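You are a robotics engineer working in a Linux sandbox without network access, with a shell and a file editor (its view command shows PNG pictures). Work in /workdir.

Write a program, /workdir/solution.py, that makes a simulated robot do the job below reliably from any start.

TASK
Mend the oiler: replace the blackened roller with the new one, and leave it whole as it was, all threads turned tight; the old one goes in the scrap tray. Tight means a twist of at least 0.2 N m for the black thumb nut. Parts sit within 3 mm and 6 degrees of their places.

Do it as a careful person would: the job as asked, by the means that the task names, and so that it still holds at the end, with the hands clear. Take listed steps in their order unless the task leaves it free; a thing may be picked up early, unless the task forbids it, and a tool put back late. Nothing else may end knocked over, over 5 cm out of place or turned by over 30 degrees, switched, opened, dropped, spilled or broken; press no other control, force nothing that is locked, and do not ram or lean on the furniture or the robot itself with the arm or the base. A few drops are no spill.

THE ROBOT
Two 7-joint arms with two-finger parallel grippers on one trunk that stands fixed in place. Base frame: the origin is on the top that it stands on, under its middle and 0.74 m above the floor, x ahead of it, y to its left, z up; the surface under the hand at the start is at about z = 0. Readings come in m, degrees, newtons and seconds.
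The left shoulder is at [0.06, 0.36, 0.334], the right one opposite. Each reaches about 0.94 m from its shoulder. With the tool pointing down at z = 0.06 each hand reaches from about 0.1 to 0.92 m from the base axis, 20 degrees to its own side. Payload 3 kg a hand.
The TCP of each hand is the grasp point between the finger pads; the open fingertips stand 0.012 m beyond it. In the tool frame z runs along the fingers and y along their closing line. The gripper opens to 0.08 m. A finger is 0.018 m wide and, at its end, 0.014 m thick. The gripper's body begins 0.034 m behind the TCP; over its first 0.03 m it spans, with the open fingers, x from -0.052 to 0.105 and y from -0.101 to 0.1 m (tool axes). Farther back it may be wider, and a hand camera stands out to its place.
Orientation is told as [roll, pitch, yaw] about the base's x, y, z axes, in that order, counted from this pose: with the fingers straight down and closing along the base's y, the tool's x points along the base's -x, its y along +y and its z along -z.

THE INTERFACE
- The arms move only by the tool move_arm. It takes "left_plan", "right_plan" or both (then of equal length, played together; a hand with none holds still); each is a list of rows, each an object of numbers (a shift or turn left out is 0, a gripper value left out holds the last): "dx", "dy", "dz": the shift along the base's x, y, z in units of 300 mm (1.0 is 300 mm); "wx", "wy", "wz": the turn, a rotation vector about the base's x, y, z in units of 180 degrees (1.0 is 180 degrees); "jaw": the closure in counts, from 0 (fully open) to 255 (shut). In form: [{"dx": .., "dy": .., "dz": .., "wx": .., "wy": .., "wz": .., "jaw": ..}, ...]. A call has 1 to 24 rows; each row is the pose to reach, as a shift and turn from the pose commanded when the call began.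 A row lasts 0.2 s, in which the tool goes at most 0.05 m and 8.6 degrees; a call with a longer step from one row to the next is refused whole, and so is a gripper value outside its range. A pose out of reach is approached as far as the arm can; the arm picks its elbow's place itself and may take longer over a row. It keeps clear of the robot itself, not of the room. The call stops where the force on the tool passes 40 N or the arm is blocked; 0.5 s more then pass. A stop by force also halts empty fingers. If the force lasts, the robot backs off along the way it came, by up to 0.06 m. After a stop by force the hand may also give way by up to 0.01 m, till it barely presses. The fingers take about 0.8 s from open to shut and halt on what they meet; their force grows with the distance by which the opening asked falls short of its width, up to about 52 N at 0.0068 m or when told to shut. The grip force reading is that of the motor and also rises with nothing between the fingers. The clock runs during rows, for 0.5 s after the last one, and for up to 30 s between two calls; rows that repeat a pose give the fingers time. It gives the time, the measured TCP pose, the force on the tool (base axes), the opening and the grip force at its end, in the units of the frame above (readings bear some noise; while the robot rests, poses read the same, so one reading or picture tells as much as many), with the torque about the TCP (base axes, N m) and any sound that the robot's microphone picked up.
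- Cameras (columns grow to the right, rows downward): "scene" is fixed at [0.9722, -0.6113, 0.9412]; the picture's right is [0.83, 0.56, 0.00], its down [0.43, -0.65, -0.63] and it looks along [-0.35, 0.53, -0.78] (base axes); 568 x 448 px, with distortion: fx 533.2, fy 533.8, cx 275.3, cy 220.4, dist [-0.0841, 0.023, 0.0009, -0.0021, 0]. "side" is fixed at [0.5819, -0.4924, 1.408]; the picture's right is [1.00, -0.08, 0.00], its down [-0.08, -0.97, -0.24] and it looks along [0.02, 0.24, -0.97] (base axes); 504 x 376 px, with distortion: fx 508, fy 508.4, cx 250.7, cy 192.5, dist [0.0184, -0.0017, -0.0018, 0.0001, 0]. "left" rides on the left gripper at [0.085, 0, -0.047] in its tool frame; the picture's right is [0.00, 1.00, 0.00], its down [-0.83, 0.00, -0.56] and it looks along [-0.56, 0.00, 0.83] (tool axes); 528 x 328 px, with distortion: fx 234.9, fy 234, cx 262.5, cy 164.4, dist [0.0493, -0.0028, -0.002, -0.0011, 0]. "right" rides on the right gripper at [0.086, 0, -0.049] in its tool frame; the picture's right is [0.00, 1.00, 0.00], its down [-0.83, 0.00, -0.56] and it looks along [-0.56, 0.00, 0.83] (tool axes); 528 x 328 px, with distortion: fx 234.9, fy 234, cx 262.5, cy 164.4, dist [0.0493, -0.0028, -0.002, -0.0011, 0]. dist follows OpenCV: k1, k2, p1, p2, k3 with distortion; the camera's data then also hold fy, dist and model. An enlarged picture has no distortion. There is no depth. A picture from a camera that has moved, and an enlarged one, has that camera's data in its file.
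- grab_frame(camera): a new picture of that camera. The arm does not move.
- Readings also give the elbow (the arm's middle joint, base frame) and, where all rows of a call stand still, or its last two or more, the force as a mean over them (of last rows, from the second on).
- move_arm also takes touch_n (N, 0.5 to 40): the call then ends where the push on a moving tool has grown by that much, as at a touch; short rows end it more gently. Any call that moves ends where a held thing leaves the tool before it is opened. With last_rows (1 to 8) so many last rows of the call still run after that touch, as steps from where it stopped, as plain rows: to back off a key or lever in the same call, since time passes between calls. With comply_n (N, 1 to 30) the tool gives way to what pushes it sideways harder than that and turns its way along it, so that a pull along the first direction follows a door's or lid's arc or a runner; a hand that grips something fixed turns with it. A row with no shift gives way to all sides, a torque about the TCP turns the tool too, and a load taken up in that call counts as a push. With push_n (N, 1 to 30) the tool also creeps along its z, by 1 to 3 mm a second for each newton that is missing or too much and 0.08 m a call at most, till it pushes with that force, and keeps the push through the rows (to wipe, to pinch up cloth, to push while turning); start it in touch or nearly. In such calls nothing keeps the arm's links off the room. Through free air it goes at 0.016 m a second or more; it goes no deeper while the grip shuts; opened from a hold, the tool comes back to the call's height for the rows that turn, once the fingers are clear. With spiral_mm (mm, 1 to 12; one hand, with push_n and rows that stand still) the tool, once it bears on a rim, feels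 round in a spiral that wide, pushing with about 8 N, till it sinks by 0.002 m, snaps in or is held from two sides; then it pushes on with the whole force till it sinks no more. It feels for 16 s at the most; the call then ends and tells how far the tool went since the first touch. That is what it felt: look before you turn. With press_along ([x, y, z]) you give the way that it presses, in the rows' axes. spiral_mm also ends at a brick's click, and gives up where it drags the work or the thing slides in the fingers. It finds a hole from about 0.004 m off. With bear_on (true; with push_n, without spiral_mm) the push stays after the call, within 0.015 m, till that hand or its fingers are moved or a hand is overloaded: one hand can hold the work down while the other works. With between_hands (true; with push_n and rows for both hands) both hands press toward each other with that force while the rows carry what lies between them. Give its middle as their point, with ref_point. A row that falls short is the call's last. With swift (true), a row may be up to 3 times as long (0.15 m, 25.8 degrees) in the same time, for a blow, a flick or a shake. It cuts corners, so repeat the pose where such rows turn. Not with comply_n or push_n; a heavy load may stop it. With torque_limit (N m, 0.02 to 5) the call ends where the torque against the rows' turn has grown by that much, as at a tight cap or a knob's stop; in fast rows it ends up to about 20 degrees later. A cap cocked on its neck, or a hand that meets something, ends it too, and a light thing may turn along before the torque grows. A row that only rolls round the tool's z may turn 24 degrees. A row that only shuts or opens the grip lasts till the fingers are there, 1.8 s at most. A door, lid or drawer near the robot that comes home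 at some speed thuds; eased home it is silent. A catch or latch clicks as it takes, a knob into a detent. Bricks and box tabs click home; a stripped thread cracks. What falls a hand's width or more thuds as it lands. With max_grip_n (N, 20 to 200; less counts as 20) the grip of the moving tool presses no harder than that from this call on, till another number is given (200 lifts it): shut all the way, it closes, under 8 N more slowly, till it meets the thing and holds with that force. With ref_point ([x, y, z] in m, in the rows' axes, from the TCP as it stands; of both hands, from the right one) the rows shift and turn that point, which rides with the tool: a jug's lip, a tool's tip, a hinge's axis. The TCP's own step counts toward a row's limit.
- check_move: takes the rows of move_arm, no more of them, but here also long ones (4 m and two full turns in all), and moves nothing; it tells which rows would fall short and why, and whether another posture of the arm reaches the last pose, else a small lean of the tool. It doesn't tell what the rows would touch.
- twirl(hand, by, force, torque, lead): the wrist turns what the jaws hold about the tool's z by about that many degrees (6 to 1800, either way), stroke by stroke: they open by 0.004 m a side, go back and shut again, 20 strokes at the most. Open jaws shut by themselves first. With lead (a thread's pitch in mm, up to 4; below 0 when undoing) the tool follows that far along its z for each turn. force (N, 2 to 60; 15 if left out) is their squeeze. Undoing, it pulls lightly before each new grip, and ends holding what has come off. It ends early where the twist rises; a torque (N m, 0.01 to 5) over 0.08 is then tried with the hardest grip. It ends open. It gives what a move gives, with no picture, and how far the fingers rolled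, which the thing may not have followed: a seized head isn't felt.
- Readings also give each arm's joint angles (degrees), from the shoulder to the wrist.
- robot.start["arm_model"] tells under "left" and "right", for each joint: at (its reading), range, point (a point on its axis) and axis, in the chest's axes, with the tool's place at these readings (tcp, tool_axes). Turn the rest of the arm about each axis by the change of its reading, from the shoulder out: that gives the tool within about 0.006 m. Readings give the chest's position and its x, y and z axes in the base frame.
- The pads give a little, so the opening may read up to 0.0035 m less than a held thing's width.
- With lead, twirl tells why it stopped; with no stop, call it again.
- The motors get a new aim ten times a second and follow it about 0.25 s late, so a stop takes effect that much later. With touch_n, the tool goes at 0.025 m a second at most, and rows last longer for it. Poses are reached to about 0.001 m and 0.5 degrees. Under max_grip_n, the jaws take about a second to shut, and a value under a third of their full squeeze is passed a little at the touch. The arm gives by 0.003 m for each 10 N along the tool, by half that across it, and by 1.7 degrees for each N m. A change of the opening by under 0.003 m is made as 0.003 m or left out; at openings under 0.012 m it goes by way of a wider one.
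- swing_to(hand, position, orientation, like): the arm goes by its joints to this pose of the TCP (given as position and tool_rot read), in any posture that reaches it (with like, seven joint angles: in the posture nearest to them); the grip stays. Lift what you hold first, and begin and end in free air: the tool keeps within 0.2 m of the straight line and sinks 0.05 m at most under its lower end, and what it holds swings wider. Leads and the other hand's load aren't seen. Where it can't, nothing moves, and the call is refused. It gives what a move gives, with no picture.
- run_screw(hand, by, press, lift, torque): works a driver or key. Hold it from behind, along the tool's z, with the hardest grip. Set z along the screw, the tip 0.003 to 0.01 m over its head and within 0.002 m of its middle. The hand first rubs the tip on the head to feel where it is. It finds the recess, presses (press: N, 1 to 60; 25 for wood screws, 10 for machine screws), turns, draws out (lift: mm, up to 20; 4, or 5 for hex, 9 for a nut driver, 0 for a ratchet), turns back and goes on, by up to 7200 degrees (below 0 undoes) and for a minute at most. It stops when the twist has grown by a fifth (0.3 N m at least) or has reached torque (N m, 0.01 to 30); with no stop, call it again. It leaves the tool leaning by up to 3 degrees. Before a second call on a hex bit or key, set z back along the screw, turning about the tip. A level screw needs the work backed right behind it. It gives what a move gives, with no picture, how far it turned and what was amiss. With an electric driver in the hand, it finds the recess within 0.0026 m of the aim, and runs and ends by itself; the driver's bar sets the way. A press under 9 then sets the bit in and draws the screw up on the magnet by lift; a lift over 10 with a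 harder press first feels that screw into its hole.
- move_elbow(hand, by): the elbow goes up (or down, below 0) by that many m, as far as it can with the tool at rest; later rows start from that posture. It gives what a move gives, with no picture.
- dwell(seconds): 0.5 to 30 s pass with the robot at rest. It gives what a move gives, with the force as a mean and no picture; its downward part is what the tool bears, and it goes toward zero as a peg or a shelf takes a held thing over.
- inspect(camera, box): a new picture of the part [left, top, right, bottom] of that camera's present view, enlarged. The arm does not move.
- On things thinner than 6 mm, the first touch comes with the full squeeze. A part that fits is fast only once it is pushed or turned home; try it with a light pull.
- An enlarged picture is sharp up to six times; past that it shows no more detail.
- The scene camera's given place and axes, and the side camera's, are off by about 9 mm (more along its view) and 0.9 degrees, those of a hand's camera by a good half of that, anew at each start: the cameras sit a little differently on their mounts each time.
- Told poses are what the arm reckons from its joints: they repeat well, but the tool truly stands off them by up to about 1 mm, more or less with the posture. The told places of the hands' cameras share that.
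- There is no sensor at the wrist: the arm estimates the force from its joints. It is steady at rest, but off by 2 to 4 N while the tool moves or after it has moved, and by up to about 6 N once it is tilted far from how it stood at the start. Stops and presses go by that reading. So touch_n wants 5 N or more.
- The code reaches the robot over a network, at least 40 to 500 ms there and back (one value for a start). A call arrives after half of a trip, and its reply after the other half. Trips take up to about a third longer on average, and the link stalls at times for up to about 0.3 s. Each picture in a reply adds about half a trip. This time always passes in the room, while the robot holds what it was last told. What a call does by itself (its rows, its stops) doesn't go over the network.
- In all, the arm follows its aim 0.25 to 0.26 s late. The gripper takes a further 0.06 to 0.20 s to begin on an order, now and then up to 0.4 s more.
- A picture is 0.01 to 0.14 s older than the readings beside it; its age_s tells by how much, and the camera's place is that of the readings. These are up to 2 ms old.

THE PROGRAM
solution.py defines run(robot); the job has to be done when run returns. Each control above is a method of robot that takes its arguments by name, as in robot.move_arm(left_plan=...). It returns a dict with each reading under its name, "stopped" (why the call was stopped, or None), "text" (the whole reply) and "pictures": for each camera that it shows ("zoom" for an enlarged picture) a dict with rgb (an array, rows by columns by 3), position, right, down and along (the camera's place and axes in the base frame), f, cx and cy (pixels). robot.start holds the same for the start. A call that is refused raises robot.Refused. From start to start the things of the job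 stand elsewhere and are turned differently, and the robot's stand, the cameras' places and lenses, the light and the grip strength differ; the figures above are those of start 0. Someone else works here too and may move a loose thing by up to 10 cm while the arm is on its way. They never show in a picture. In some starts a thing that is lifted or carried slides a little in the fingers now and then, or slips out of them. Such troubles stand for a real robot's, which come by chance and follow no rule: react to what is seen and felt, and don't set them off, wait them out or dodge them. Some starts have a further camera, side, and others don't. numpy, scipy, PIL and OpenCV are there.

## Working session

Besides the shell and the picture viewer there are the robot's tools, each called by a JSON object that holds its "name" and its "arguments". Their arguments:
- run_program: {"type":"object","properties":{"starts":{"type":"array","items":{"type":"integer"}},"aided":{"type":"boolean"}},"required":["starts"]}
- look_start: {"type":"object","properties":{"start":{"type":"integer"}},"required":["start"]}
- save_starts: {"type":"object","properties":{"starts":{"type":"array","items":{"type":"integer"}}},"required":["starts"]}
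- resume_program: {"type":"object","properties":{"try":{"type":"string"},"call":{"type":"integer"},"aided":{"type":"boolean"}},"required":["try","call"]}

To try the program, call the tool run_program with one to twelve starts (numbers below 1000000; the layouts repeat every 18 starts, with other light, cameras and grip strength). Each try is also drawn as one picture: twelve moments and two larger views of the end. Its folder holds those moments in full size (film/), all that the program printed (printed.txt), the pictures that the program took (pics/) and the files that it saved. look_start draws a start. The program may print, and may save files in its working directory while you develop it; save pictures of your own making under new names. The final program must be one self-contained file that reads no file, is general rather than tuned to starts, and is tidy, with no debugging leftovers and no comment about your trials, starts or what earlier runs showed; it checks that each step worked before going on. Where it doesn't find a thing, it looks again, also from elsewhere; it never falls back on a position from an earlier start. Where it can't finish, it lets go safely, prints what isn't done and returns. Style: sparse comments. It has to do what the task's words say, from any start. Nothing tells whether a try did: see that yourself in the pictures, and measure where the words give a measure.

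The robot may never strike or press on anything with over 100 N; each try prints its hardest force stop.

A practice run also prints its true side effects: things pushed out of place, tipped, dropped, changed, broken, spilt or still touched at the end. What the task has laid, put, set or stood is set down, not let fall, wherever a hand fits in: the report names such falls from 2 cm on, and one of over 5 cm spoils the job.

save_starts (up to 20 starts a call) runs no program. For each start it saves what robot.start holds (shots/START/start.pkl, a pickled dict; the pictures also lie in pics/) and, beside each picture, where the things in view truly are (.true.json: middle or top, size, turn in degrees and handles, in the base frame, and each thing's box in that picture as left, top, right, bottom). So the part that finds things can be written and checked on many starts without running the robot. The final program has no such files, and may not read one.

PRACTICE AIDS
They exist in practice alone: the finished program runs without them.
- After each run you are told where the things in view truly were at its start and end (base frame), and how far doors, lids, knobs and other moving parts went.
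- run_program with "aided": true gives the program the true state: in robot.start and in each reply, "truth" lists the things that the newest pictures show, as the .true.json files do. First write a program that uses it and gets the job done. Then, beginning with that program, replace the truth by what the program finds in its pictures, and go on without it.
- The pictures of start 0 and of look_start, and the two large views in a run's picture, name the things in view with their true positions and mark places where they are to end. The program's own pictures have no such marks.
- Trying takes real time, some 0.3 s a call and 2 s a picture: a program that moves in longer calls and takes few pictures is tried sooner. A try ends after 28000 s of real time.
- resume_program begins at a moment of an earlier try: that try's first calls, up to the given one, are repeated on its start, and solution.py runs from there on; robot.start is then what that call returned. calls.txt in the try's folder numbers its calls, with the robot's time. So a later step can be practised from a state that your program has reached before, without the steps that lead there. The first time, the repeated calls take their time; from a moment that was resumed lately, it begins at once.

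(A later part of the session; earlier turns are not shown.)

View /workdir/runs/064_start407/film.png

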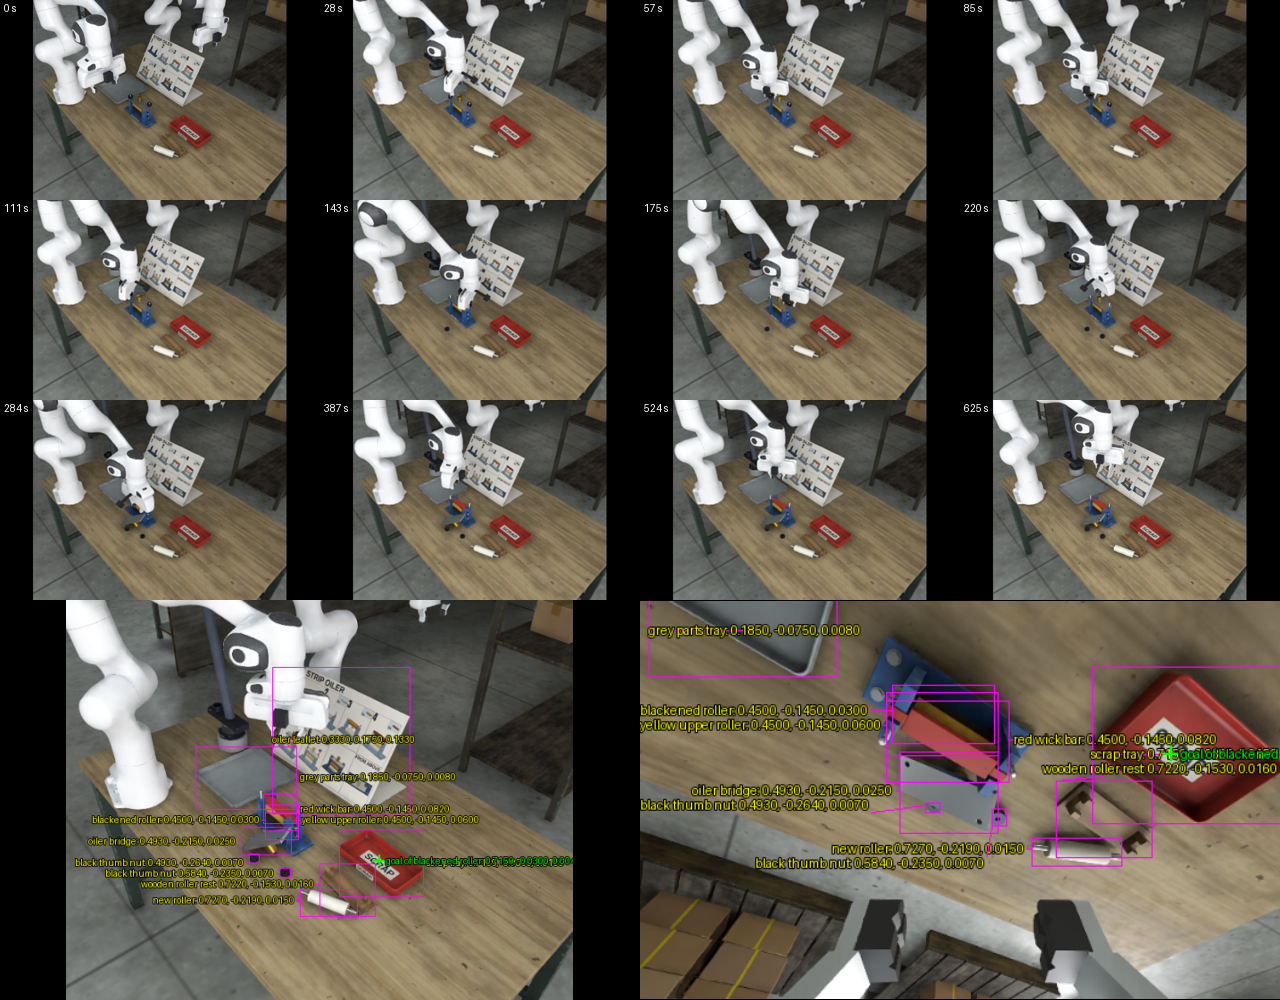

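```bash
cd /workdir; cat build.sh; cat src_v14/f_job.py; cat src_v14/e_*.py | head -80; ls src_v14 dev
```

```text
#!/bin/bash
cd /workdir; cat src/[a-z]_*.py > solution.py; for f in "$@"; do cat dev/$f.py >> solution.py; done; python -m py_compile solution.py && wc -l solution.py


# ---------------------------------------------------------------- what is known of the bench

class Bench:
    """The things of the job, where they are, and the looking that keeps this up to date."""

    def __init__(self, robot):
        self.robot = robot
        self.arms = {side: Arm(robot, side) for side in ('left', 'right')}
        self.arm = self.oiler = self.table = self.wood = None
        self.mount = np.eye(4)
        self.snags = []                        # poses of the hand that have been tried in vain
        self.held, self.hold = None, None      # the part in the hand, and its pose in the hand's frame
        self.tipped = False                    # the wick has been tipped where it lies
        self.old, self.new = roller('blackened roller', SOOT), roller('new roller', WHITE)
        self.upper, self.wick, self.bridge = roller('yellow roller', YELLOW), wick_bar(), bridge()
        self.nuts = [thumb_nut('first'), thumb_nut('second')]
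        self.tray = Part('scrap tray', RED, TRAY, (0.099, 0.054), 0.024)
        self.parts = [self.old, self.new, self.upper, self.wick, self.bridge, *self.nuts, self.tray]

    def things(self, *but):
        """The shapes and poses of what is known to stand about."""
        return [(FRAME, self.oiler)] + [(p.shape, p.pose) for p in self.parts if p.pose is not None and p not in but]

    def surfaces(self, but=None):
        """Points on what is known to stand about."""
        return np.vstack([apply(self.oiler, PLATE), *(wires(*thing) for thing in self.things(but))])

    def obstacles(self, centre, radius, known=None, but=None):
        """The tops of all that stands near a place; the oiler and the known part count by their shapes alone."""
        tops = self.table.tops()
        for shape, pose in [(BASE, self.oiler)] + ([(known.shape, known.pose)] if known else []):
            into = inverse(flattened(pose))
            outline, points = corners(shape, into @ pose)[:, :2], apply(into, tops)[:, :2]
            tops = tops[((points < outline.min(0) - 0.017) | (points > outline.max(0) + 0.017)).any(1)]
        tops = np.vstack([tops, self.surfaces(but)])
        return tops[norm(tops[:, :2] - centre[:2], axis=1) < radius]

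    def travel(self, goal, height=CARRY):
        """Brings the hand over a goal, high enough for it and its load, and higher past anything tall."""
        arm = self.arm
        load = corners(self.held.shape, self.hold) if self.held else np.zeros((1, 3))
        hang = max(pose[2, 3] - min(underside(pose), apply(pose, load)[:, 2].min()) for pose in arm.path(goal))
        top = max(corners(*thing)[:, 2].max() for thing in self.things())
        goal = at_height(goal, max(height, top + hang + 0.008))
        arm.rise(goal[2, 3])
        gaps = self.table.distance_to_tall([pose[:3, 3] for pose in arm.path(goal)])
        if gaps.min() < min(0.14, gaps[0], gaps[-1]) - 0.01 and goal[2, 3] < HIGH:
            arm.rise(HIGH)
            arm.go(at_height(goal, HIGH))
        arm.go(goal)
        arm.raise_elbow()

    def look(self):
        arm = self.arm
        view = View(self.robot.grab_frame(camera=arm.side)['pictures'][arm.side], self.mount, self.wood)
        return view.without(fingers(arm.opening), arm.pose)

    def circle(self, centre, height):
        """Four views of a place, from all round."""
        arm, views = self.arm, []
        outward = centre - arm.shoulder[:2]
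        place = arm.shoulder[:2] + outward * np.clip(norm(outward), 0.36, 0.72) / norm(outward)
        if self.table.distance_to_tall([place])[0] < 0.13:
            height = max(height, 0.3)
        for twist in sorted((-135, -45, 45, 135), reverse=bool(arm.twist(arm.pose) > 0)):
            self.travel(arm.twisted(place, twist), height)
            views.append(self.look())
        return views

    def unknown(self, view, wanted=None):
        """The view without the things whose places are known, save the one that is wanted."""
        for shape, pose in self.things(wanted):
            view = view.without(shape, pose, 5)
        return view.without(self.held.shape, self.arm.pose @ self.hold, 21) if self.held else view

    def use_arm(self, side):
        if self.arm is not self.arms[side]:
            idle = self.arms['left' if side == 'right' else 'right']
            idle.rise(HIGH + 0.05)
            idle.go(frame((0.38, 0.5 * idle.sign, 0.45)))
            self.arm = self.arms[side]
            self.arm.grip(0.08)
        self.arm.rise(HIGH)

    def find_oiler(self):
        scan = [(x, y) for x in (0.6, 0.4) for y in (-0.15, 0.15, -0.4, 0.4)]
        for place in [*blue_places(self.robot.start['pictures'].values())][:3] + scan:
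            for _ in range(2):
                self.use_arm('left' if place[1] > 0 else 'right')
                self.arm.go(self.arm.twisted((*place, HIGH), -45))
                views = [self.look()]
                pose, support = best_of(
                    fit(views, WHOLE, at_height(guess, 0), spread_of((0.015, 0.015, 0.012), (0, 0, 6)))
                    for guess, _ in patches(views, STEEL, (0.07, 0.028), [0.1], place, 0.2, 3))
                if support < 0.55:
                    break
                place = pose[:2, 3]
                if place[1] * self.arm.sign > -0.03:
                    return flattened(pose)
        raise Mishap('the oiler was not found')

    def survey(self):
        """Looks at the oiler from all round, which gives its pose and the true place of the hand's camera."""
        rough, views, guesses = self.find_oiler(), [], []
        for twist, ahead, aside, height in ((-135, 0.02, 0.05, HIGH), (-45, 0.02, -0.05, HIGH), (45, 0.02, 0.05, HIGH),
                                            (135, 0.02, -0.05, HIGH), (135, 0, 0.03, 0.21), (45, 0.02, -0.03, 0.21),
                                            (-45, 0, 0.03, 0.21), (-135, 0.02, -0.03, 0.21)):
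            self.arm.go(self.arm.twisted((*rough[:2, 3], height), twist) @ frame((-ahead, aside)))
            view = self.look()
            guess, support = fit([view], WHOLE, rough, spread_of((0.018, 0.018, 0.012), (0, 0, 3)), 5)
            if support > 0.55:
                views.append(view)
                guesses.append(guess)
        if len(views) < 4:
            raise Mishap('the oiler was not seen clearly')
        oiler, mount, support = calibrate(views, WHOLE, guesses)
        if support < 0.55:
            raise Mishap('the views of the oiler do not agree')
        self.oiler, self.mount, self.wood = oiler, mount, np.median([view.wood for view in views], 0)
        for view in views:
            view.balance(self.wood)
        places = [(0, 0, z) for z in (0.015, 0.015, 0.045, 0.075, POST_TOP)] + [(*stud, 0.1) for stud in STUDS]
        for part, place in zip(self.parts, places):
            part.seat = oiler @ frame(place)
            part.pose = None if part is self.new else part.seat
        self.table = Table(oiler[:2, 3])
        missing = [part for part in (self.tray, self.new) if not self.recognise(part, views[:4], oiler[:2, 3], 0.5)]
        for view in views[:4]:
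            self.table.update(self.unknown(view), overview=True)
        self.table.find_edge()
        for part in missing:
            self.locate(part)
        return True

    def recognise(self, part, views, centre, radius):
        """Takes the best sighting of a part on the table as its pose, if it is good enough."""
        pose, quality = best_of(seen for view in views for seen in find(self.unknown(view, part), part, centre, radius))
        if quality < (0.56 if part is self.tray else 0.66):
            return False
        part.pose = flattened(pose)
        return True

    def confirm(self, part, view, enough):
        """Measures a part anew where it is thought to stand; false if it should be seen there but is not."""
        view = view.behind(self.things(part, self.tray))
        if view.sees(wires(part.shape, part.pose)).mean() < 0.4:
            return True
        spread = spread_of((0.004, 0.004, 0), (0, 0, 0 if part in self.nuts else 2))
        pose, support = fit([view], part.shape, part.pose, spread)
        if support > enough:
            part.pose = pose
        return support > enough

    def apart(self, part, views):
        """The views without the other things that have the part's colour."""
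        for other in self.parts:
            if other is not part and other.colour is part.colour and other.pose is not None:
                points = corners(other.shape)
                hull = box(*zip(points.min(0), points.max(0)))
                views = [view.without([hull], other.pose, 7) for view in views]
        return views

    def examine(self, part, centre, final=False):
        """Measures from close by how a part lies near a place, if it does; once more if it lies well off that place."""
        things = self.things(part, self.tray)
        views = [view.behind(things) for view in self.apart(part, self.circle(centre, 0.21))]
        guesses = [] if part.pose is None else [part.pose]
        for place, _ in patches(views, part.colour, part.patch, np.arange(0.005, 0.135, 0.005), centre, 0.14, 2):
            guesses += likely_poses(views, part, place)
        pose, support = identify(views, part, guesses + [part.seat] * (part not in self.nuts), things)
        if support < part.proof:
            return False
        part.place(pose)
        for view in views:
            self.table.update(self.unknown(view))
        return final or norm(pose[:2, 3] - centre) < 0.07 or self.examine(part, pose[:2, 3], final=True)

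    def suspects(self, part, views, centre):
        """Places where a part's colour is seen, first those where the table used to be bare."""
        def spots(views, heights, count):
            found = patches(views, part.colour, part.patch, heights, centre, 0.35, count)
            return [place[:2, 3] for place, _ in found if place[0, 3] > 0.2]

        anything = KDTree(self.obstacles(centre, 0.6, but=part)[:, :2])
        lying = spots([self.unknown(view, part) for view in views], [part.middle], 80)
        fresh = [place for place in lying if anything.query(place)[0] > 0.012]
        return fresh[:2] + spots(self.apart(part, views), np.arange(0.01, 0.135, 0.01), 12)

    def locate(self, part):
        """Looks for a part however it lies: where it was last, then from high up all round."""
        centres = [self.oiler[:2, 3] + (x, y * self.arm.sign) for x, y in ((0, 0), (0.15, 0.25), (-0.2, 0.25), (-0.2, -0.2))]
        examined = []
        if part.pose is not None:
            if part is not self.tray and self.examine(part, part.pose[:2, 3]):
                return
            centres.insert(0, part.pose[:2, 3])
        for centre in centres:
            views = self.circle(centre, HIGH)
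            if part is self.tray:
                if self.recognise(part, views, centre, 0.4):
                    return
                continue
            places = (place for place in self.suspects(part, views, centre)
                      if all(norm(place - other) > 0.04 for other in examined))
            for place in islice(places, 4):
                if self.examine(part, place):
                    return
                examined.append(place)
        raise Failure(f'the {part.name} was not found')

    def check_hold(self):
        """Measures how the held part sits in the fingers."""
        part, hand, views = self.held, self.arm.pose, [self.look()]
        shape = [Solid(apply(self.hold, solid.corners)) for solid in part.shape]
        turn = (1, 5, 8) if part is self.bridge else 0 if part in self.nuts and tilt_of(self.hold) < 3 else (0, 6, 1)
        for pitches, enough in (([0], 0.5), (range(-50, 51, 10), 0.6)):
            pose, support = best_of(fit(views, shape, hand @ turned(pitch=pitch), spread_of((0.007, 0.001, 0.007), turn), 5)
                                    for pitch in pitches)
            if support > enough:
                self.hold = inverse(hand) @ pose @ self.hold
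                return


# ---------------------------------------------------------------- where to grip and where to lay things

class Planner(Bench):
    def margin(self, hand, opening, tops):
        """The room that hand and wrist have at a pose, or how well that pose and the way to it are in reach, if less."""
        above = backed(hand, 0.06)
        slack = min(self.arm.slack(hand), self.arm.slack(at_height(above, max(above[2, 3], CARRY))) + 0.005)
        wrist = norm(apply(self.oiler, PEAKS) - self.arm.wrist(hand), axis=1).min() - 0.075 - 0.002 * tilt_of(hand)
        return min(slack, wrist, clearance(hand, opening, tops)) if slack > 0 else slack - 0.02

    def snag_cost(self, hand):
        marks = ((0, 0.03, 0), (0, -0.03, 0), (0, 0, 0.05))
        return sum(0.03 * np.exp(-(norm(apply(hand, marks) - apply(snag, marks), axis=1).mean() / 0.025) ** 2)
                   for snag in self.snags)

    def best_goal(self, part, hold, goals, tops):
        """The hand's pose that brings a part held like this to one of the goals with most room, and that room."""
        hands = [goal @ inverse(hold) for goal in goals]
        steepest = STEEPEST if part is self.old else 6
        margins = [self.margin(hand, part.opening, tops) if tilt_of(hand) < steepest else -0.05 for hand in hands]
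        best = np.argmax([min(margin, 0.006) - 1e-5 * k for k, margin in enumerate(margins)])
        return hands[best], margins[best]

    def goals(self, part):
        """Where a part may end, best first, and what stands round there."""
        if part is self.old:
            goals = [self.tray.pose @ frame((x, 0, TRAY_FLOOR), yaw) for x in (0, -0.01, 0.01) for yaw in (0, 180)]
            return goals, self.obstacles(self.tray.pose[:2, 3], 0.2, self.tray)
        goals = [part.seat @ frame(yaw=yaw) for yaw in ((0, 180) if part is self.new else (0,))]
        return goals, wires(FRAME, self.oiler)

    def aim(self, part):
        """The hand's pose that brings the held part to its goal, or None if that takes another grip."""
        if part in self.nuts:
            hand = self.arm.twisted(part.seat[:3, 3], 135) @ frame(-self.hold[:3, 3])
            return lifted(hand, THREAD) if tilt_of(self.hold) < 3 else None
        hand, margin = self.best_goal(part, self.hold, *self.goals(part))
        return hand if margin > 0.001 else None

    def plan_grasp(self, part, for_good):
        tops = self.obstacles(part.pose[:2, 3], 0.17, part)
        goals = self.goals(part) if for_good and part not in self.nuts else None
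        best, best_merit = None, -np.inf
        for grasp, cost in grasps(part):
            if best_merit > 0.06 - cost:
                break
            hand = part.pose @ grasp
            here = self.margin(hand, part.opening, tops)
            there = self.best_goal(part, inverse(grasp), *goals)[1] if goals and here > -0.01 else 0.006 * (not goals)
< truncated lines 277-442 >
...shift * share) for share in np.linspace(0.05, 1, 20)], touch_n=12)
        part.pose = frame(arm.pose[:2, 3] - hand[:2, 3]) @ part.pose
        arm.go(backed(frame(-0.008 * shift / norm(shift)) @ arm.pose, 0.003))
        arm.go(backed(arm.pose, gap))

    def tip_over(self, part, hand):
        """Brings the fingertips against the wick and sweeps them up in an arc, as a level push would only slide it."""
        self.tipped = True
        self.descend(hand, self.hover(hand, 0, part))
        slopes = np.radians(np.r_[[0] * 5, np.linspace(65, 0, 11), [0] * 3])
        steps = 0.002 * np.c_[np.outer(np.cos(slopes), -part.pose[:2, 2]), np.sin(slopes)]
        self.arm.play([self.arm.row(shift) for shift in steps.cumsum(0)], touch_n=12)

    def take(self, part, for_good):
        arm = self.arm
        grasp = self.approach(part, for_good)
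        if (hand := self.plan_tipping(part)) is not None:
            self.tip_over(part, hand)
            raise Mishap(f'the {part.name} first had to be rolled off its side')
        low = corners(part.shape, part.pose)[:, 2].min() < 0.012
        if low and self.cramped(part, part.pose @ grasp) and (push := self.plan_shove(part)):
            self.shove(part, *push)
            raise Mishap(f'the {part.name} first had to be pushed into the open')
        gap = self.hover(part.pose @ grasp, part.opening, part)
        if part.on_table and not self.confirm(part, self.look(), 0.45):
            raise Mishap(f'the {part.name} is no longer seen in its place')
        self.descend(part.pose @ grasp, gap)
        arm.grip(0)
        if not part.width - (0.004 if tilt_of(grasp) < STEEPEST else 0.014) < arm.opening < part.width + 0.003:
            self.snags.append(part.pose @ grasp)
            raise Mishap(f'the fingers missed the {part.name}')
        hand, hold = arm.pose, inverse(arm.pose) @ part.pose
        self.lift(part, frame((0, -apply(hold, (0, 0, part.middle))[1])) @ hold)
        if for_good and self.aim(part) is None:
            self.snags.append(hand)

    def unscrew(self, nut):
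        arm = self.arm
        hand = lifted(arm.twisted(nut.seat[:3, 3], -135), nut.grasp)
        self.reach_round(hand)
        for stroke in range(14):
            arm.spin(0, 270, LEAD)
            if abs(arm.opening - nut.width) > 0.003:
                raise Mishap(f'the fingers missed the {nut.name}')
            if stroke >= 7:
                before = arm.height
                arm.play([arm.row((0, 0, 0.003))] * 2)
                if arm.height > before + 0.0015:
                    return self.lift(nut, frame((0, 0, -nut.grasp)))
                arm.play([arm.row((0, 0, -0.003))])
            arm.spin(LOOSE, -270)
        raise Failure(f'the {nut.name} does not come off')

    def reach_round(self, hand):
        """Brings the open fingers down round a nut on its stud."""
        self.travel(hand)
        self.arm.grip(LOOSE + 0.002)
        self.arm.settle(lifted(hand, 0.03))
        if not self.arm.lower(hand[2, 3]):
            raise Mishap('the hand met something on its way to the stud')

    def lift(self, part, hold):
        self.held, self.hold, self.tipped, part.pose = part, hold, False, None
        self.arm.load = self.arm.opening
        self.arm.rise()

    def pick(self, part, for_good):
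        if part in self.nuts and part.seated:
            self.unscrew(part)
        elif self.held is not part:
            self.take(part, for_good)

    def let_go(self):
        arm, part = self.arm, self.held
        part.pose, self.held, arm.load = arm.pose @ self.hold, None, None
        arm.grip(part.width + 0.009)
        arm.rise()

    def set_down(self, hand):
        arm, over = self.arm, lifted(hand, 0.045)
        self.travel(hand)
        with self.trying(hand):
            arm.go(over)
            arm.raise_elbow()
            if arm.near(over, 0.008):
                arm.lower(hand[2, 3], 0.002)
            if arm.height < hand[2, 3] - 0.001 and not arm.feel_down():
                self.table.block(hand[:2, 3])
                raise Mishap(f'nothing bears the {self.held.name} there')
            if not arm.near(hand, 0.011):
                raise Mishap(f'the {self.held.name} could not be set down there')
        if not arm.reading['stopped']:      # still pressing: the fingertips would spring onto the table as they open
            arm.play([arm.row((0, 0, 0.001))])
        self.let_go()

    def park(self, part):
        hand = self.free_spot(part)
        self.travel(hand)
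        self.check_hold()
        self.set_down(flattened(hand) @ laying(part, self.hold)[0])
        if tilt_of(part.pose) < 4:
            part.pose = flattened(part.pose)
        else:
            part.lost = True

    def scrap(self, part):
        arm, tray = self.arm, self.tray
        stands = [arm.twisted((*tray.pose[:2, 3], 0.22), twist) @ frame((-0.02, aside))
                  for twist in range(-135, 136, 15) for aside in (-0.15, 0.15)]
        tops = self.obstacles(tray.pose[:2, 3], 0.4)
        self.travel(max(stands, key=lambda stand: min(self.margin(stand, part.opening, tops), 0.04)
                        - 0.1 * norm(stand[:2, 3] - self.oiler[:2, 3])), 0.22)
        if not self.recognise(tray, [self.look()], tray.pose[:2, 3], 0.25):
            self.locate(tray)
        if (hand := self.aim(part)) is not None:
            self.travel(hand)
            self.check_hold()
        if (hand := self.aim(part)) is not None:
            self.set_down(hand)
            pose, support = fit([self.look()], part.shape, part.pose, spread_of((0.008, 0.008, 0.002), (0, 0, 5)))
            part.pose, part.lost = (pose, False) if support > 0.65 else (part.pose, True)

    def insert(self, part):
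        """Lowers the held part into its slots or onto its studs."""
        arm, studs = self.arm, part is self.bridge or part in self.nuts
        entry = (STUD_TOP if studs else POST_TOP) + 0.008 - part.seat[2, 3] - THREAD * (part in self.nuts)
        hand = self.aim(part)
        self.travel(hand)
        arm.go(lifted(hand, entry))
        self.check_hold()
        if (hand := self.aim(part)) is None:
            return
        if abs(arm.twist(hand) - arm.twist(arm.pose)) > 15:     # the studs leave no room for turning this low
            self.travel(hand)
        arm.settle(lifted(hand, entry))
        home = arm.lower(hand[2, 3], 0.002)
        if not home and studs:
            arm.feel_in()
            home = arm.lower(hand[2, 3], 0.002)
        if not home:
            raise Mishap(f'the {part.name} did not go in')
        self.let_go()
        part.pose = part.seat
        part.lost = self.seat_offset(part) is None

    def seat_offset(self, part):
        """How high over its seat a part is seen, or None if it is not seen there."""
        view = self.look() if part.seat[2, 3] >= POST_TOP else self.look().without(POSTS, self.oiler)
        spread = spread_of((0.001, 0.001, 0.008), 0) if part in self.nuts else spread_of(0.003, (0, 2, 2))
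        pose, support = fit([view], part.shape, part.seat, spread)
        return pose[2, 3] - part.seat[2, 3] if support > 0.52 else None

    def tighten(self, nut):
        """Runs a nut down its stud with a light grip, and turns on with a hard one until the fingers slip."""
        arm = self.arm
        over = lifted(arm.twisted(nut.seat[:3, 3], 135), nut.grasp)
        self.travel(over)
        offset = self.seat_offset(nut)
        if offset is None:
            nut.lost = True
            return False
        strokes = round(THREAD / LEAD) if offset > 0.0025 else 2
        self.reach_round(lifted(over, strokes * LEAD))
        for _ in range(strokes):
            arm.spin(nut.width - 0.002, -270, -LEAD)
            arm.spin(LOOSE, 270)
        arm.spin(nut.width - 0.002, -270)
        arm.spin(LOOSE, 200)
        idle = arm.resistance(LOOSE).mean()
        twist = arm.resistance(0)[-3:].mean() - idle        # the fingers stick and slip; the nut takes the peaks
        arm.grip(LOOSE)
        arm.rise()
        offset = self.seat_offset(nut)
        return twist > TIGHT and (offset is None or offset < 0.0025)

    def take_off(self, part):
        if part.on_table:
            return True
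        self.pick(part, False)
        self.park(part)

    def throw_out(self, part):
        if part.pose is not None and (np.abs(apply(inverse(self.tray.pose) @ part.pose, [
                (x, 0, 0.015) for x in (-0.072, 0.072)])) < (0.097, 0.052, 0.027)).all():
            return True
        self.pick(part, True)
        (self.park if self.aim(part) is None else self.scrap)(part)

    def put_in(self, part):
        if part.seated:
            return True
        self.pick(part, True)
        (self.park if self.aim(part) is None else self.insert)(part)

    def fasten(self, nut):
        return self.put_in(nut) and self.tighten(nut)

    def recover(self, part):
        if self.held and self.arm.slipped:
            part.pose, self.held, self.arm.load = self.arm.pose @ self.hold, None, None
        if not self.held:
            part.lost = not (part in self.nuts and part.seated)
            self.arm.grip(part.opening)
        self.arm.rise()

    def persist(self, step, part):
        """Repeats a step until it finds its work done."""
        troubled = False
        for _ in range(24):
            try:
                if troubled:
                    self.recover(part)
                    troubled = False
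                if part.lost:
                    self.locate(part)
                if step(part):
                    return
            except Mishap as mishap:
                print(f'Trying again: {mishap}')
                troubled = True
        raise Failure(f'too many tries with the {part.name}')

    def steps(self):
        stack = [self.upper, self.wick, self.bridge]
        return ([('take off', self.take_off, part) for part in self.nuts + stack[::-1]]
                + [('scrap', self.throw_out, self.old)]
                + [('put in', self.put_in, part) for part in [self.new] + stack]
                + [('fasten', self.fasten, nut) for nut in self.nuts[::-1]])

    def prepare(self):
        for _ in range(3):
            try:
                return self.survey()
            except Mishap as mishap:
                print(f'Trying again: {mishap}')
        raise Failure('the oiler could not be measured')

    def withdraw(self):
        """Lays down what is still in the hand, and takes the hand away."""
        arm = self.arm
        if self.held:
            with suppress(Mishap, Failure):
                self.park(self.held)
        if self.held:
            with suppress(Mishap):
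                arm.lower(0.015)
        arm.load = None
        with suppress(Mishap):
            arm.grip(max(arm.opening, 0.042))
            arm.rise(0.3)


def run(robot):
    job = Job(robot)
    steps = job.steps()
    try:
        job.prepare()
        while steps:
            job.persist(*steps[0][1:])
            del steps[0]
    except Exception as failure:
        print(f'Stopped, as {failure}. Not done:', ', '.join(f'{verb} the {part.name}' for verb, _, part in steps))
    job.withdraw()


# ---------------------------------------------------------------- the arm

def hand_blocks(opening):
    """The hand as blocks that reach from x0 to x1, from y0 to y1 on either side, and upward from z0."""
    pad = opening / 2
    return ((-0.01, 0.01, pad, pad + 0.015, -0.012), (-0.01, 0.01, pad, pad + 0.022, 0.003),
            (-0.011, 0.011, pad, pad + 0.028, 0.016), (-0.021, 0.021, -1, 0.102, 0.034),
            (-0.031, 0.031, -1, 0.102, 0.045), (0.03, 0.053, -1, 0.017, 0.045),
            (-0.111, -0.075, -1, 0.013, 0.042), (-0.085, -0.03, -1, 0.006, 0.068), (-0.08, 0.08, -1, 0.08, 0.11))


def clearance(hand, opening, tops):
    """How far the hand at this pose stays from things of which the tops are given."""
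    x, y, z = apply(inverse(hand), tops).T
    y = np.abs(y)
    return min(np.max([x0 - x, x - x1, y0 - y, y - y1, z0 - z], 0).min(initial=1)
               for x0, x1, y0, y1, z0 in hand_blocks(opening))


def underside(hand):
    """The height of the lowest point of the hand at this pose."""
    along, across, up, height = hand[2]
    return height + min(min(x0 * along, x1 * along) - y1 * abs(across) + z0 * up
                        for x0, x1, _, y1, z0 in hand_blocks(0.036))


class Arm:
    def __init__(self, robot, side):
        self.robot, self.side, self.reading = robot, side, robot.start
        self.sign = 1 if side == 'left' else -1
        self.shoulder = np.array([0.06, 0.36 * self.sign, 0.334])
        self.neighbour = self.shoulder[:2] * (1, -1)
        self.load = None        # the width of what the fingers should be holding

    @property
    def pose(self):
        pose = frame(self.reading[self.side + '_position'])
        pose[:3, :3] = Rotation.from_euler('xyz', self.reading[self.side + '_tool_rot'], degrees=True).as_matrix()
        return pose

    @property
    def height(self):
        return self.pose[2, 3]

    @property
    def opening(self):
        return self.reading[self.side + '_opening']

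    @property
    def force(self):
        return norm(self.reading[self.side + '_ft_force'])

    @property
    def torque(self):
        return self.reading[self.side + '_ft_torque'][2]

    @property
    def slipped(self):
        return self.load is not None and self.opening < self.load - 0.006

    def bearing(self, place):
        return np.degrees(np.arctan2(place[1] - self.shoulder[1], place[0] - self.shoulder[0]))

    def twist(self, hand):
        """How far the last joint stands from the middle of its range, counter-clockwise from above."""
        return wrap(yaw_of(hand) - self.bearing(hand[:2, 3]) + 45 * self.sign)

    def twisted(self, place, twist):
        return frame(place, self.bearing(place) - 45 * self.sign + twist)

    def wrist(self, hand):
        up = hand[:3, 2]
        flange = hand[:3, 3] + 0.21 * up
        outward = flange - self.shoulder - ((flange - self.shoulder) @ up) * up
        return flange - 0.088 * outward / norm(outward)

    def slack(self, hand):
        """By how much the pose lies within the arm's reach."""
dev:
audit.py
cal.pkl
cases.py
collect_body.py
data.py
drops.py
ed.py
edge.py
edge2.py
edge3.py
edge4.py
edge5.py
ends.py
fk.py
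flip.py
hook.py
inject.py
inject2.py
inject3.py
inject4.py
lib0.py
mont.py
mp.py
r308.py
r334.py
r371.py
r407.py
r80.py
rs.py
s407.pkl
show.py
solution_dev_065.py
st.py
sum.sh
t407.py
t407b.py
t_all.py
t_bend.py
t_cal.py
t_col.py
t_cov.py
t_dims.py
t_dims2.py
t_ex.py
t_find.py
t_held.py
t_lay.py
t_loc.py
t_loop.py
t_map.py
t_map2.py
t_park.py
t_roll.py
t_sh.py
t_sh2.py
t_six.py
t_soot.py
t_tight.py
t_twist.py
t_wood.py
t_wood2.py
t_wrist.py
t_x.py
v.py
vis.py
wick.py
x_drops.py

src_v14:
a_core.py
b_parts.py
c_view.py
d_table.py
e_arm.py
e_grips.py
f_job.py
```

{"name": "run_program", "arguments": {"starts": [411,412,413,414,415,416,417,418,419,420,421,422], "aided": false}}

```text
start 411: the program ran to its end; ended at 862 s after 426 calls; force stops 0; side effects: none; picture: runs/066_start411/film.png
truly, at the start (base frame, m): new roller middle [0.619, -0.24, 0.015], turned -37.0 degrees; yellow upper roller middle [0.6, -0.145, 0.06], turned 0.0 degrees; red wick bar middle [0.6, -0.145, 0.082], turned 0.0 degrees; oiler bridge middle [0.6, -0.145, 0.115], turned 0.0 degrees; black thumb nut middle [0.543, -0.163, 0.107], turned 0.0 degrees; black thumb nut middle [0.657, -0.127, 0.107], turned 0.0 degrees; blackened roller middle [0.6, -0.145, 0.03], turned 0.0 degrees; scrap tray top [0.798, -0.058, 0.004], turned -175.0 degrees; oiler leaflet middle [0.657, 0.238, 0.133], turned 4.0 degrees; scrap tray middle [0.798, -0.058, 0.015], turned -175.0 degrees; grey parts tray middle [0.335, -0.075, 0.008], turned 0.0 degrees
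truly, at the end (base frame, m): new roller middle [0.6, -0.145, 0.03], turned -180.0 degrees; yellow upper roller middle [0.599, -0.145, 0.06], turned 0.0 degrees; red wick bar middle [0.6, -0.145, 0.082], turned 0.0 degrees; oiler bridge middle [0.601, -0.145, 0.115], turned 0.0 degrees; black thumb nut middle [0.543, -0.163, 0.107], turned 71.0 degrees; black thumb nut middle [0.657, -0.127, 0.107], turned 80.0 degrees; blackened roller middle [0.798, -0.057, 0.019], turned -175.0 degrees; scrap tray top [0.798, -0.058, 0.004], turned -175.0 degrees; grey parts tray middle [0.335, -0.075, 0.008], turned 0.0 degrees; scrap tray middle [0.798, -0.058, 0.015], turned -175.0 degrees; wooden roller rest middle [0.84, -0.16, 0.016], turned 0.0 degrees
Trying again: the part slipped out of the fingers
Trying again: the part slipped out of the fingers

start 412: the program ran to its end; ended at 934 s after 403 calls; force stops 0; side effects: none; picture: runs/066_start412/film.png
truly, at the start (base frame, m): new roller middle [0.606, -0.243, 0.015], turned -17.0 degrees; yellow upper roller middle [0.5, -0.145, 0.06], turned 0.0 degrees; red wick bar middle [0.5, -0.145, 0.082], turned 0.0 degrees; oiler bridge middle [0.5, -0.145, 0.115], turned 0.0 degrees; black thumb nut middle [0.443, -0.163, 0.107], turned 0.0 degrees; black thumb nut middle [0.557, -0.127, 0.107], turned 0.0 degrees; blackened roller middle [0.5, -0.145, 0.03], turned 0.0 degrees; scrap tray top [0.765, -0.03, 0.004], turned 0.0 degrees; oiler leaflet middle [0.517, 0.198, 0.133], turned -8.0 degrees
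truly, at the end (base frame, m): new roller middle [0.5, -0.145, 0.03], turned -180.0 degrees; yellow upper roller middle [0.5, -0.144, 0.06], turned 0.0 degrees; red wick bar middle [0.5, -0.145, 0.082], turned 0.0 degrees; oiler bridge middle [0.5, -0.145, 0.115], turned 0.0 degrees; black thumb nut middle [0.443, -0.163, 0.107], turned 35.0 degrees; black thumb nut middle [0.557, -0.127, 0.107], turned 41.0 degrees; blackened roller middle [0.764, -0.028, 0.019], turned 0.0 degrees; scrap tray top [0.765, -0.03, 0.004], turned 0.0 degrees; grey parts tray middle [0.235, -0.075, 0.008], turned 0.0 degrees; wooden roller rest middle [0.74, -0.16, 0.016], turned 0.0 degrees; oiler leaflet middle [0.517, 0.198, 0.133], turned -8.0 degrees
Trying again: the part slipped out of the fingers

start 413: the program ran to its end; ended at 752 s after 385 calls; force stops 0; side effects: none; picture: runs/066_start413/film.png
truly, at the start (base frame, m): new roller middle [0.774, -0.366, 0.015], turned -148.0 degrees; yellow upper roller middle [0.5, -0.145, 0.06], turned 0.0 degrees; oiler bridge middle [0.5, -0.145, 0.115], turned 0.0 degrees; black thumb nut middle [0.443, -0.163, 0.107], turned 0.0 degrees; black thumb nut middle [0.557, -0.127, 0.107], turned 0.0 degrees; blackened roller middle [0.5, -0.145, 0.03], turned 0.0 degrees; scrap tray top [0.765, -0.03, 0.004], turned 0.0 degrees; oiler leaflet middle [0.487, 0.228, 0.133], turned -17.0 degrees; scrap tray middle [0.765, -0.03, 0.015], turned 0.0 degrees; wooden roller rest middle [0.722, -0.216, 0.016], turned -3.0 degrees
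truly, at the end (base frame, m): new roller middle [0.5, -0.145, 0.03], turned 180.0 degrees; yellow upper roller middle [0.499, -0.145, 0.06], turned 0.0 degrees; red wick bar middle [0.498, -0.145, 0.082], turned 0.0 degrees; oiler bridge middle [0.501, -0.145, 0.115], turned 0.0 degrees; black thumb nut middle [0.443, -0.163, 0.107], turned -55.0 degrees; black thumb nut middle [0.557, -0.127, 0.107], turned -9.0 degrees; blackened roller middle [0.765, -0.029, 0.019], turned 0.0 degrees; scrap tray top [0.765, -0.03, 0.004], turned 0.0 degrees; grey parts tray middle [0.235, -0.075, 0.008], turned 0.0 degrees; wooden roller rest middle [0.722, -0.216, 0.016], turned -3.0 degrees; oiler leaflet middle [0.487, 0.228, 0.133], turned -17.0 degrees

start 414: the program ran to its end; ended at 910 s after 483 calls; force stops 0; side effects: none; picture: runs/066_start414/film.png
truly, at the start (base frame, m): new roller middle [0.684, -0.265, 0.015], turned -55.0 degrees; yellow upper roller middle [0.6, -0.145, 0.06], turned 0.0 degrees; red wick bar middle [0.6, -0.145, 0.082], turned 0.0 degrees; oiler bridge middle [0.6, -0.145, 0.115], turned 0.0 degrees; black thumb nut middle [0.543, -0.163, 0.107], turned 0.0 degrees; black thumb nut middle [0.657, -0.127, 0.107], turned 0.0 degrees; blackened roller middle [0.6, -0.145, 0.03], turned 0.0 degrees; scrap tray top [0.865, -0.03, 0.004], turned 0.0 degrees; oiler leaflet middle [0.597, 0.222, 0.133], turned -11.0 degrees; grey parts tray middle [0.335, -0.075, 0.008], turned 0.0 degrees
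truly, at the end (base frame, m): new roller middle [0.6, -0.145, 0.03], turned -180.0 degrees; yellow upper roller middle [0.599, -0.145, 0.06], turned 0.0 degrees; red wick bar middle [0.601, -0.145, 0.082], turned 0.0 degrees; oiler bridge middle [0.599, -0.145, 0.115], turned 0.0 degrees; black thumb nut middle [0.543, -0.163, 0.107], turned -142.0 degrees; black thumb nut middle [0.657, -0.127, 0.107], turned -10.0 degrees; blackened roller middle [0.854, -0.028, 0.019], turned 0.0 degrees; scrap tray top [0.865, -0.03, 0.004], turned 0.0 degrees; grey parts tray middle [0.335, -0.075, 0.008], turned 0.0 degrees; wooden roller rest middle [0.782, -0.231, 0.016], turned -16.0 degrees; oiler leaflet middle [0.597, 0.222, 0.133], turned -11.0 degrees
Trying again: the first thumb nut is no longer seen in its place
Trying again: the part slipped out of the fingers

start 415: the program ran to its end; ended at 811 s after 387 calls; force stops 0; side effects: none; picture: runs/066_start415/film.png
truly, at the start (base frame, m): new roller middle [0.371, 0.229, 0.015], turned -165.0 degrees; yellow upper roller middle [0.6, 0.145, 0.06], turned -180.0 degrees; oiler bridge middle [0.6, 0.145, 0.115], turned 180.0 degrees; black thumb nut middle [0.657, 0.163, 0.107], turned -180.0 degrees; black thumb nut middle [0.543, 0.127, 0.107], turned -180.0 degrees; blackened roller middle [0.6, 0.145, 0.03], turned -180.0 degrees; scrap tray top [0.335, 0.03, 0.004], turned -180.0 degrees; oiler leaflet middle [0.517, -0.231, 0.133], turned 174.0 degrees; scrap tray middle [0.335, 0.03, 0.015], turned -180.0 degrees; wooden roller rest middle [0.36, 0.16, 0.016], turned -180.0 degrees; grey parts tray middle [0.865, 0.075, 0.008], turned -180.0 degrees
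truly, at the end (base frame, m): new roller middle [0.602, 0.145, 0.03], turned -180.0 degrees; yellow upper roller middle [0.601, 0.145, 0.06], turned 0.0 degrees; oiler bridge middle [0.601, 0.146, 0.115], turned 180.0 degrees; black thumb nut middle [0.657, 0.163, 0.107], turned 105.0 degrees; black thumb nut middle [0.543, 0.127, 0.107], turned -113.0 degrees; blackened roller middle [0.336, 0.028, 0.019], turned -180.0 degrees; scrap tray top [0.335, 0.03, 0.004], turned 180.0 degrees; wooden roller rest middle [0.36, 0.16, 0.016], turned -180.0 degrees; scrap tray middle [0.335, 0.03, 0.015], turned 180.0 degrees; oiler leaflet middle [0.517, -0.231, 0.133], turned 174.0 degrees; grey parts tray middle [0.865, 0.075, 0.008], turned -180.0 degrees
Trying again: the yellow roller is no longer seen in its place

start 416: the program ran to its end; ended at 998 s after 471 calls; force stops 0; side effects: none; picture: runs/066_start416/film.png
truly, at the start (base frame, m): new roller middle [0.607, -0.323, 0.015], turned 15.0 degrees; yellow upper roller middle [0.5, -0.145, 0.06], turned 0.0 degrees; red wick bar middle [0.5, -0.145, 0.082], turned 0.0 degrees; oiler bridge middle [0.5, -0.145, 0.115], turned 0.0 degrees; black thumb nut middle [0.443, -0.163, 0.107], turned 0.0 degrees; black thumb nut middle [0.557, -0.127, 0.107], turned 0.0 degrees; blackened roller middle [0.5, -0.145, 0.03], turned 0.0 degrees; scrap tray top [0.765, -0.03, 0.004], turned 0.0 degrees; oiler leaflet middle [0.595, 0.244, 0.133], turned 13.0 degrees; scrap tray middle [0.765, -0.03, 0.015], turned 0.0 degrees; wooden roller rest middle [0.696, -0.276, 0.016], turned -4.0 degrees
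truly, at the end (base frame, m): new roller middle [0.5, -0.145, 0.03], turned 0.0 degrees; yellow upper roller middle [0.5, -0.145, 0.06], turned 0.0 degrees; red wick bar middle [0.5, -0.145, 0.082], turned 0.0 degrees; oiler bridge middle [0.501, -0.145, 0.115], turned 0.0 degrees; black thumb nut middle [0.443, -0.163, 0.107], turned -45.0 degrees; black thumb nut middle [0.557, -0.127, 0.107], turned 17.0 degrees; blackened roller middle [0.765, -0.029, 0.019], turned 0.0 degrees; scrap tray top [0.765, -0.03, 0.004], turned 0.0 degrees; grey parts tray middle [0.235, -0.075, 0.008], turned 0.0 degrees; wooden roller rest middle [0.696, -0.276, 0.016], turned -4.0 degrees
Trying again: the part slipped out of the fingers
Trying again: the part slipped out of the fingers
Trying again: the wick bar first had to be rolled off its side
Trying again: the part slipped out of the fingers

start 417: the program ran to its end; ended at 779 s after 374 calls; force stops 0; side effects: none; picture: runs/066_start417/film.png
truly, at the start (base frame, m): new roller middle [0.351, 0.293, 0.015], turned 75.0 degrees; yellow upper roller middle [0.6, 0.145, 0.06], turned 180.0 degrees; oiler bridge middle [0.6, 0.145, 0.115], turned 180.0 degrees; black thumb nut middle [0.657, 0.163, 0.107], turned 180.0 degrees; black thumb nut middle [0.543, 0.127, 0.107], turned 180.0 degrees; blackened roller middle [0.6, 0.145, 0.03], turned 180.0 degrees; scrap tray top [0.419, 0.05, 0.004], turned -179.0 degrees; oiler leaflet middle [0.608, -0.197, 0.133], turned 170.0 degrees; scrap tray middle [0.419, 0.05, 0.015], turned -179.0 degrees; wooden roller rest middle [0.447, 0.318, 0.016], turned -150.0 degrees
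truly, at the end (base frame, m): new roller middle [0.601, 0.145, 0.03], turned 0.0 degrees; yellow upper roller middle [0.601, 0.144, 0.06], turned 180.0 degrees; oiler bridge middle [0.6, 0.144, 0.115], turned -180.0 degrees; black thumb nut middle [0.657, 0.163, 0.107], turned 160.0 degrees; black thumb nut middle [0.543, 0.127, 0.107], turned -117.0 degrees; blackened roller middle [0.41, 0.048, 0.019], turned -179.0 degrees; scrap tray top [0.419, 0.05, 0.004], turned -179.0 degrees; scrap tray middle [0.419, 0.05, 0.015], turned -179.0 degrees; wooden roller rest middle [0.447, 0.318, 0.016], turned -150.0 degrees; oiler leaflet middle [0.608, -0.197, 0.133], turned 170.0 degrees; grey parts tray middle [0.865, 0.075, 0.008], turned 180.0 degrees

start 418: the program ran to its end; ended at 1182 s after 595 calls; force stops 0; side effects: none; picture: runs/066_start418/film.png
truly, at the start (base frame, m): new roller middle [0.56, -0.07, 0.015], turned -165.0 degrees; yellow upper roller middle [0.6, -0.145, 0.06], turned 0.0 degrees; oiler bridge middle [0.6, -0.145, 0.115], turned 0.0 degrees; black thumb nut middle [0.543, -0.163, 0.107], turned 0.0 degrees; black thumb nut middle [0.657, -0.127, 0.107], turned 0.0 degrees; blackened roller middle [0.6, -0.145, 0.03], turned 0.0 degrees; scrap tray top [0.865, -0.03, 0.004], turned 0.0 degrees; oiler leaflet middle [0.475, 0.226, 0.133], turned -10.0 degrees; grey parts tray middle [0.335, -0.075, 0.008], turned 0.0 degrees
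truly, at the end (base frame, m): new roller middle [0.6, -0.145, 0.03], turned -180.0 degrees; yellow upper roller middle [0.599, -0.145, 0.06], turned 0.0 degrees; oiler bridge middle [0.601, -0.145, 0.115], turned 0.0 degrees; black thumb nut middle [0.543, -0.163, 0.107], turned 90.0 degrees; black thumb nut middle [0.657, -0.127, 0.107], turned 79.0 degrees; blackened roller middle [0.864, -0.028, 0.019], turned 0.0 degrees; scrap tray top [0.865, -0.03, 0.004], turned 0.0 degrees; grey parts tray middle [0.335, -0.075, 0.008], turned 0.0 degrees; wooden roller rest middle [0.84, -0.16, 0.016], turned 0.0 degrees; oiler leaflet middle [0.475, 0.226, 0.133], turned -10.0 degrees
Trying again: the new roller is no longer seen in its place
Trying again: the part slipped out of the fingers
Trying again: the part slipped out of the fingers

start 419: the program ran to its end; ended at 741 s after 385 calls; force stops 0; side effects: none; picture: runs/066_start419/film.png
truly, at the start (base frame, m): new roller middle [0.641, -0.248, 0.015], turned 148.0 degrees; yellow upper roller middle [0.5, -0.145, 0.06], turned 0.0 degrees; red wick bar middle [0.5, -0.145, 0.082], turned 0.0 degrees; oiler bridge middle [0.5, -0.145, 0.115], turned 0.0 degrees; black thumb nut middle [0.443, -0.163, 0.107], turned 0.0 degrees; black thumb nut middle [0.557, -0.127, 0.107], turned 0.0 degrees; blackened roller middle [0.5, -0.145, 0.03], turned 0.0 degrees; scrap tray top [0.765, -0.03, 0.004], turned 0.0 degrees; oiler leaflet middle [0.395, 0.24, 0.133], turned 9.0 degrees; scrap tray middle [0.765, -0.03, 0.015], turned 0.0 degrees; wooden roller rest middle [0.74, -0.16, 0.016], turned 0.0 degrees
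truly, at the end (base frame, m): new roller middle [0.5, -0.145, 0.03], turned 0.0 degrees; yellow upper roller middle [0.499, -0.145, 0.06], turned 0.0 degrees; red wick bar middle [0.5, -0.145, 0.082], turned 0.0 degrees; oiler bridge middle [0.5, -0.145, 0.115], turned 0.0 degrees; black thumb nut middle [0.443, -0.163, 0.107], turned -54.0 degrees; black thumb nut middle [0.557, -0.127, 0.107], turned -10.0 degrees; blackened roller middle [0.765, -0.029, 0.019], turned 0.0 degrees; scrap tray top [0.765, -0.03, 0.004], turned 0.0 degrees; grey parts tray middle [0.235, -0.075, 0.008], turned 0.0 degrees; wooden roller rest middle [0.74, -0.16, 0.016], turned 0.0 degrees

start 420: the program ran to its end; ended at 1172 s after 490 calls; force stops 0; side effects: none; picture: runs/066_start420/film.png
truly, at the start (base frame, m): new roller middle [0.582, -0.203, 0.015], turned 5.0 degrees; yellow upper roller middle [0.5, -0.145, 0.06], turned 0.0 degrees; red wick bar middle [0.5, -0.145, 0.082], turned 0.0 degrees; oiler bridge middle [0.5, -0.145, 0.115], turned 0.0 degrees; black thumb nut middle [0.443, -0.163, 0.107], turned 0.0 degrees; black thumb nut middle [0.557, -0.127, 0.107], turned 0.0 degrees; blackened roller middle [0.5, -0.145, 0.03], turned 0.0 degrees; scrap tray top [0.765, -0.03, 0.004], turned 0.0 degrees; oiler leaflet middle [0.505, 0.209, 0.133], turned -4.0 degrees
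truly, at the end (base frame, m): new roller middle [0.5, -0.145, 0.03], turned 0.0 degrees; yellow upper roller middle [0.5, -0.145, 0.06], turned 0.0 degrees; red wick bar middle [0.498, -0.145, 0.082], turned 0.0 degrees; oiler bridge middle [0.501, -0.145, 0.115], turned 0.0 degrees; black thumb nut middle [0.443, -0.163, 0.107], turned -14.0 degrees; black thumb nut middle [0.557, -0.127, 0.107], turned -70.0 degrees; blackened roller middle [0.764, -0.028, 0.019], turned -180.0 degrees; scrap tray top [0.765, -0.03, 0.004], turned 0.0 degrees; grey parts tray middle [0.235, -0.075, 0.008], turned 0.0 degrees; wooden roller rest middle [0.74, -0.16, 0.016], turned 0.0 degrees; oiler leaflet middle [0.505, 0.209, 0.133], turned -4.0 degrees
Trying again: the part slipped out of the fingers
Trying again: the part slipped out of the fingers

start 421: the program ran to its end; ended at 1067 s after 496 calls; force stops 0; side effects: none; picture: runs/066_start421/film.png
truly, at the start (base frame, m): new roller middle [0.677, -0.231, 0.015], turned -145.0 degrees; yellow upper roller middle [0.6, -0.145, 0.06], turned 0.0 degrees; red wick bar middle [0.6, -0.145, 0.082], turned 0.0 degrees; oiler bridge middle [0.6, -0.145, 0.115], turned 0.0 degrees; black thumb nut middle [0.543, -0.163, 0.107], turned 0.0 degrees; black thumb nut middle [0.657, -0.127, 0.107], turned 0.0 degrees; blackened roller middle [0.6, -0.145, 0.03], turned 0.0 degrees; scrap tray top [0.865, -0.03, 0.004], turned 0.0 degrees; oiler leaflet middle [0.662, 0.199, 0.133], turned 10.0 degrees; grey parts tray middle [0.335, -0.075, 0.008], turned 0.0 degrees
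truly, at the end (base frame, m): new roller middle [0.6, -0.145, 0.03], turned 180.0 degrees; yellow upper roller middle [0.599, -0.145, 0.06], turned 0.0 degrees; red wick bar middle [0.6, -0.145, 0.082], turned 0.0 degrees; oiler bridge middle [0.601, -0.145, 0.115], turned 0.0 degrees; black thumb nut middle [0.543, -0.163, 0.107], turned -39.0 degrees; black thumb nut middle [0.657, -0.127, 0.107], turned 81.0 degrees; blackened roller middle [0.864, -0.029, 0.019], turned 0.0 degrees; scrap tray top [0.865, -0.03, 0.004], turned 0.0 degrees; grey parts tray middle [0.335, -0.075, 0.008], turned 0.0 degrees; wooden roller rest middle [0.84, -0.16, 0.016], turned 0.0 degrees; oiler leaflet middle [0.662, 0.199, 0.133], turned 10.0 degrees
Trying again: the part slipped out of the fingers
Trying again: the blackened roller is no longer seen in its place
Trying again: the part slipped out of the fingers
Trying again: the part slipped out of the fingers

start 422: the program ran to its end; ended at 898 s after 416 calls; force stops 0; side effects: none; picture: runs/066_start422/film.png
truly, at the start (base frame, m): new roller middle [0.581, -0.211, 0.015], turned -11.0 degrees; yellow upper roller middle [0.55, -0.145, 0.06], turned 0.0 degrees; oiler bridge middle [0.55, -0.145, 0.115], turned 0.0 degrees; black thumb nut middle [0.493, -0.163, 0.107], turned 0.0 degrees; black thumb nut middle [0.607, -0.127, 0.107], turned 0.0 degrees; blackened roller middle [0.55, -0.145, 0.03], turned 0.0 degrees; scrap tray top [0.815, -0.03, 0.004], turned 0.0 degrees; oiler leaflet middle [0.465, 0.169, 0.133], turned 0.0 degrees; scrap tray middle [0.815, -0.03, 0.015], turned 0.0 degrees
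truly, at the end (base frame, m): new roller middle [0.55, -0.145, 0.03], turned 180.0 degrees; yellow upper roller middle [0.55, -0.145, 0.06], turned 0.0 degrees; oiler bridge middle [0.55, -0.145, 0.115], turned 0.0 degrees; black thumb nut middle [0.493, -0.163, 0.107], turned 41.0 degrees; black thumb nut middle [0.607, -0.127, 0.107], turned -99.0 degrees; blackened roller middle [0.805, -0.029, 0.019], turned 179.0 degrees; scrap tray top [0.815, -0.03, 0.004], turned 0.0 degrees; grey parts tray middle [0.285, -0.075, 0.008], turned 0.0 degrees; oiler leaflet middle [0.465, 0.169, 0.133], turned 0.0 degrees; wooden roller rest middle [0.79, -0.16, 0.016], turned 0.0 degrees
```

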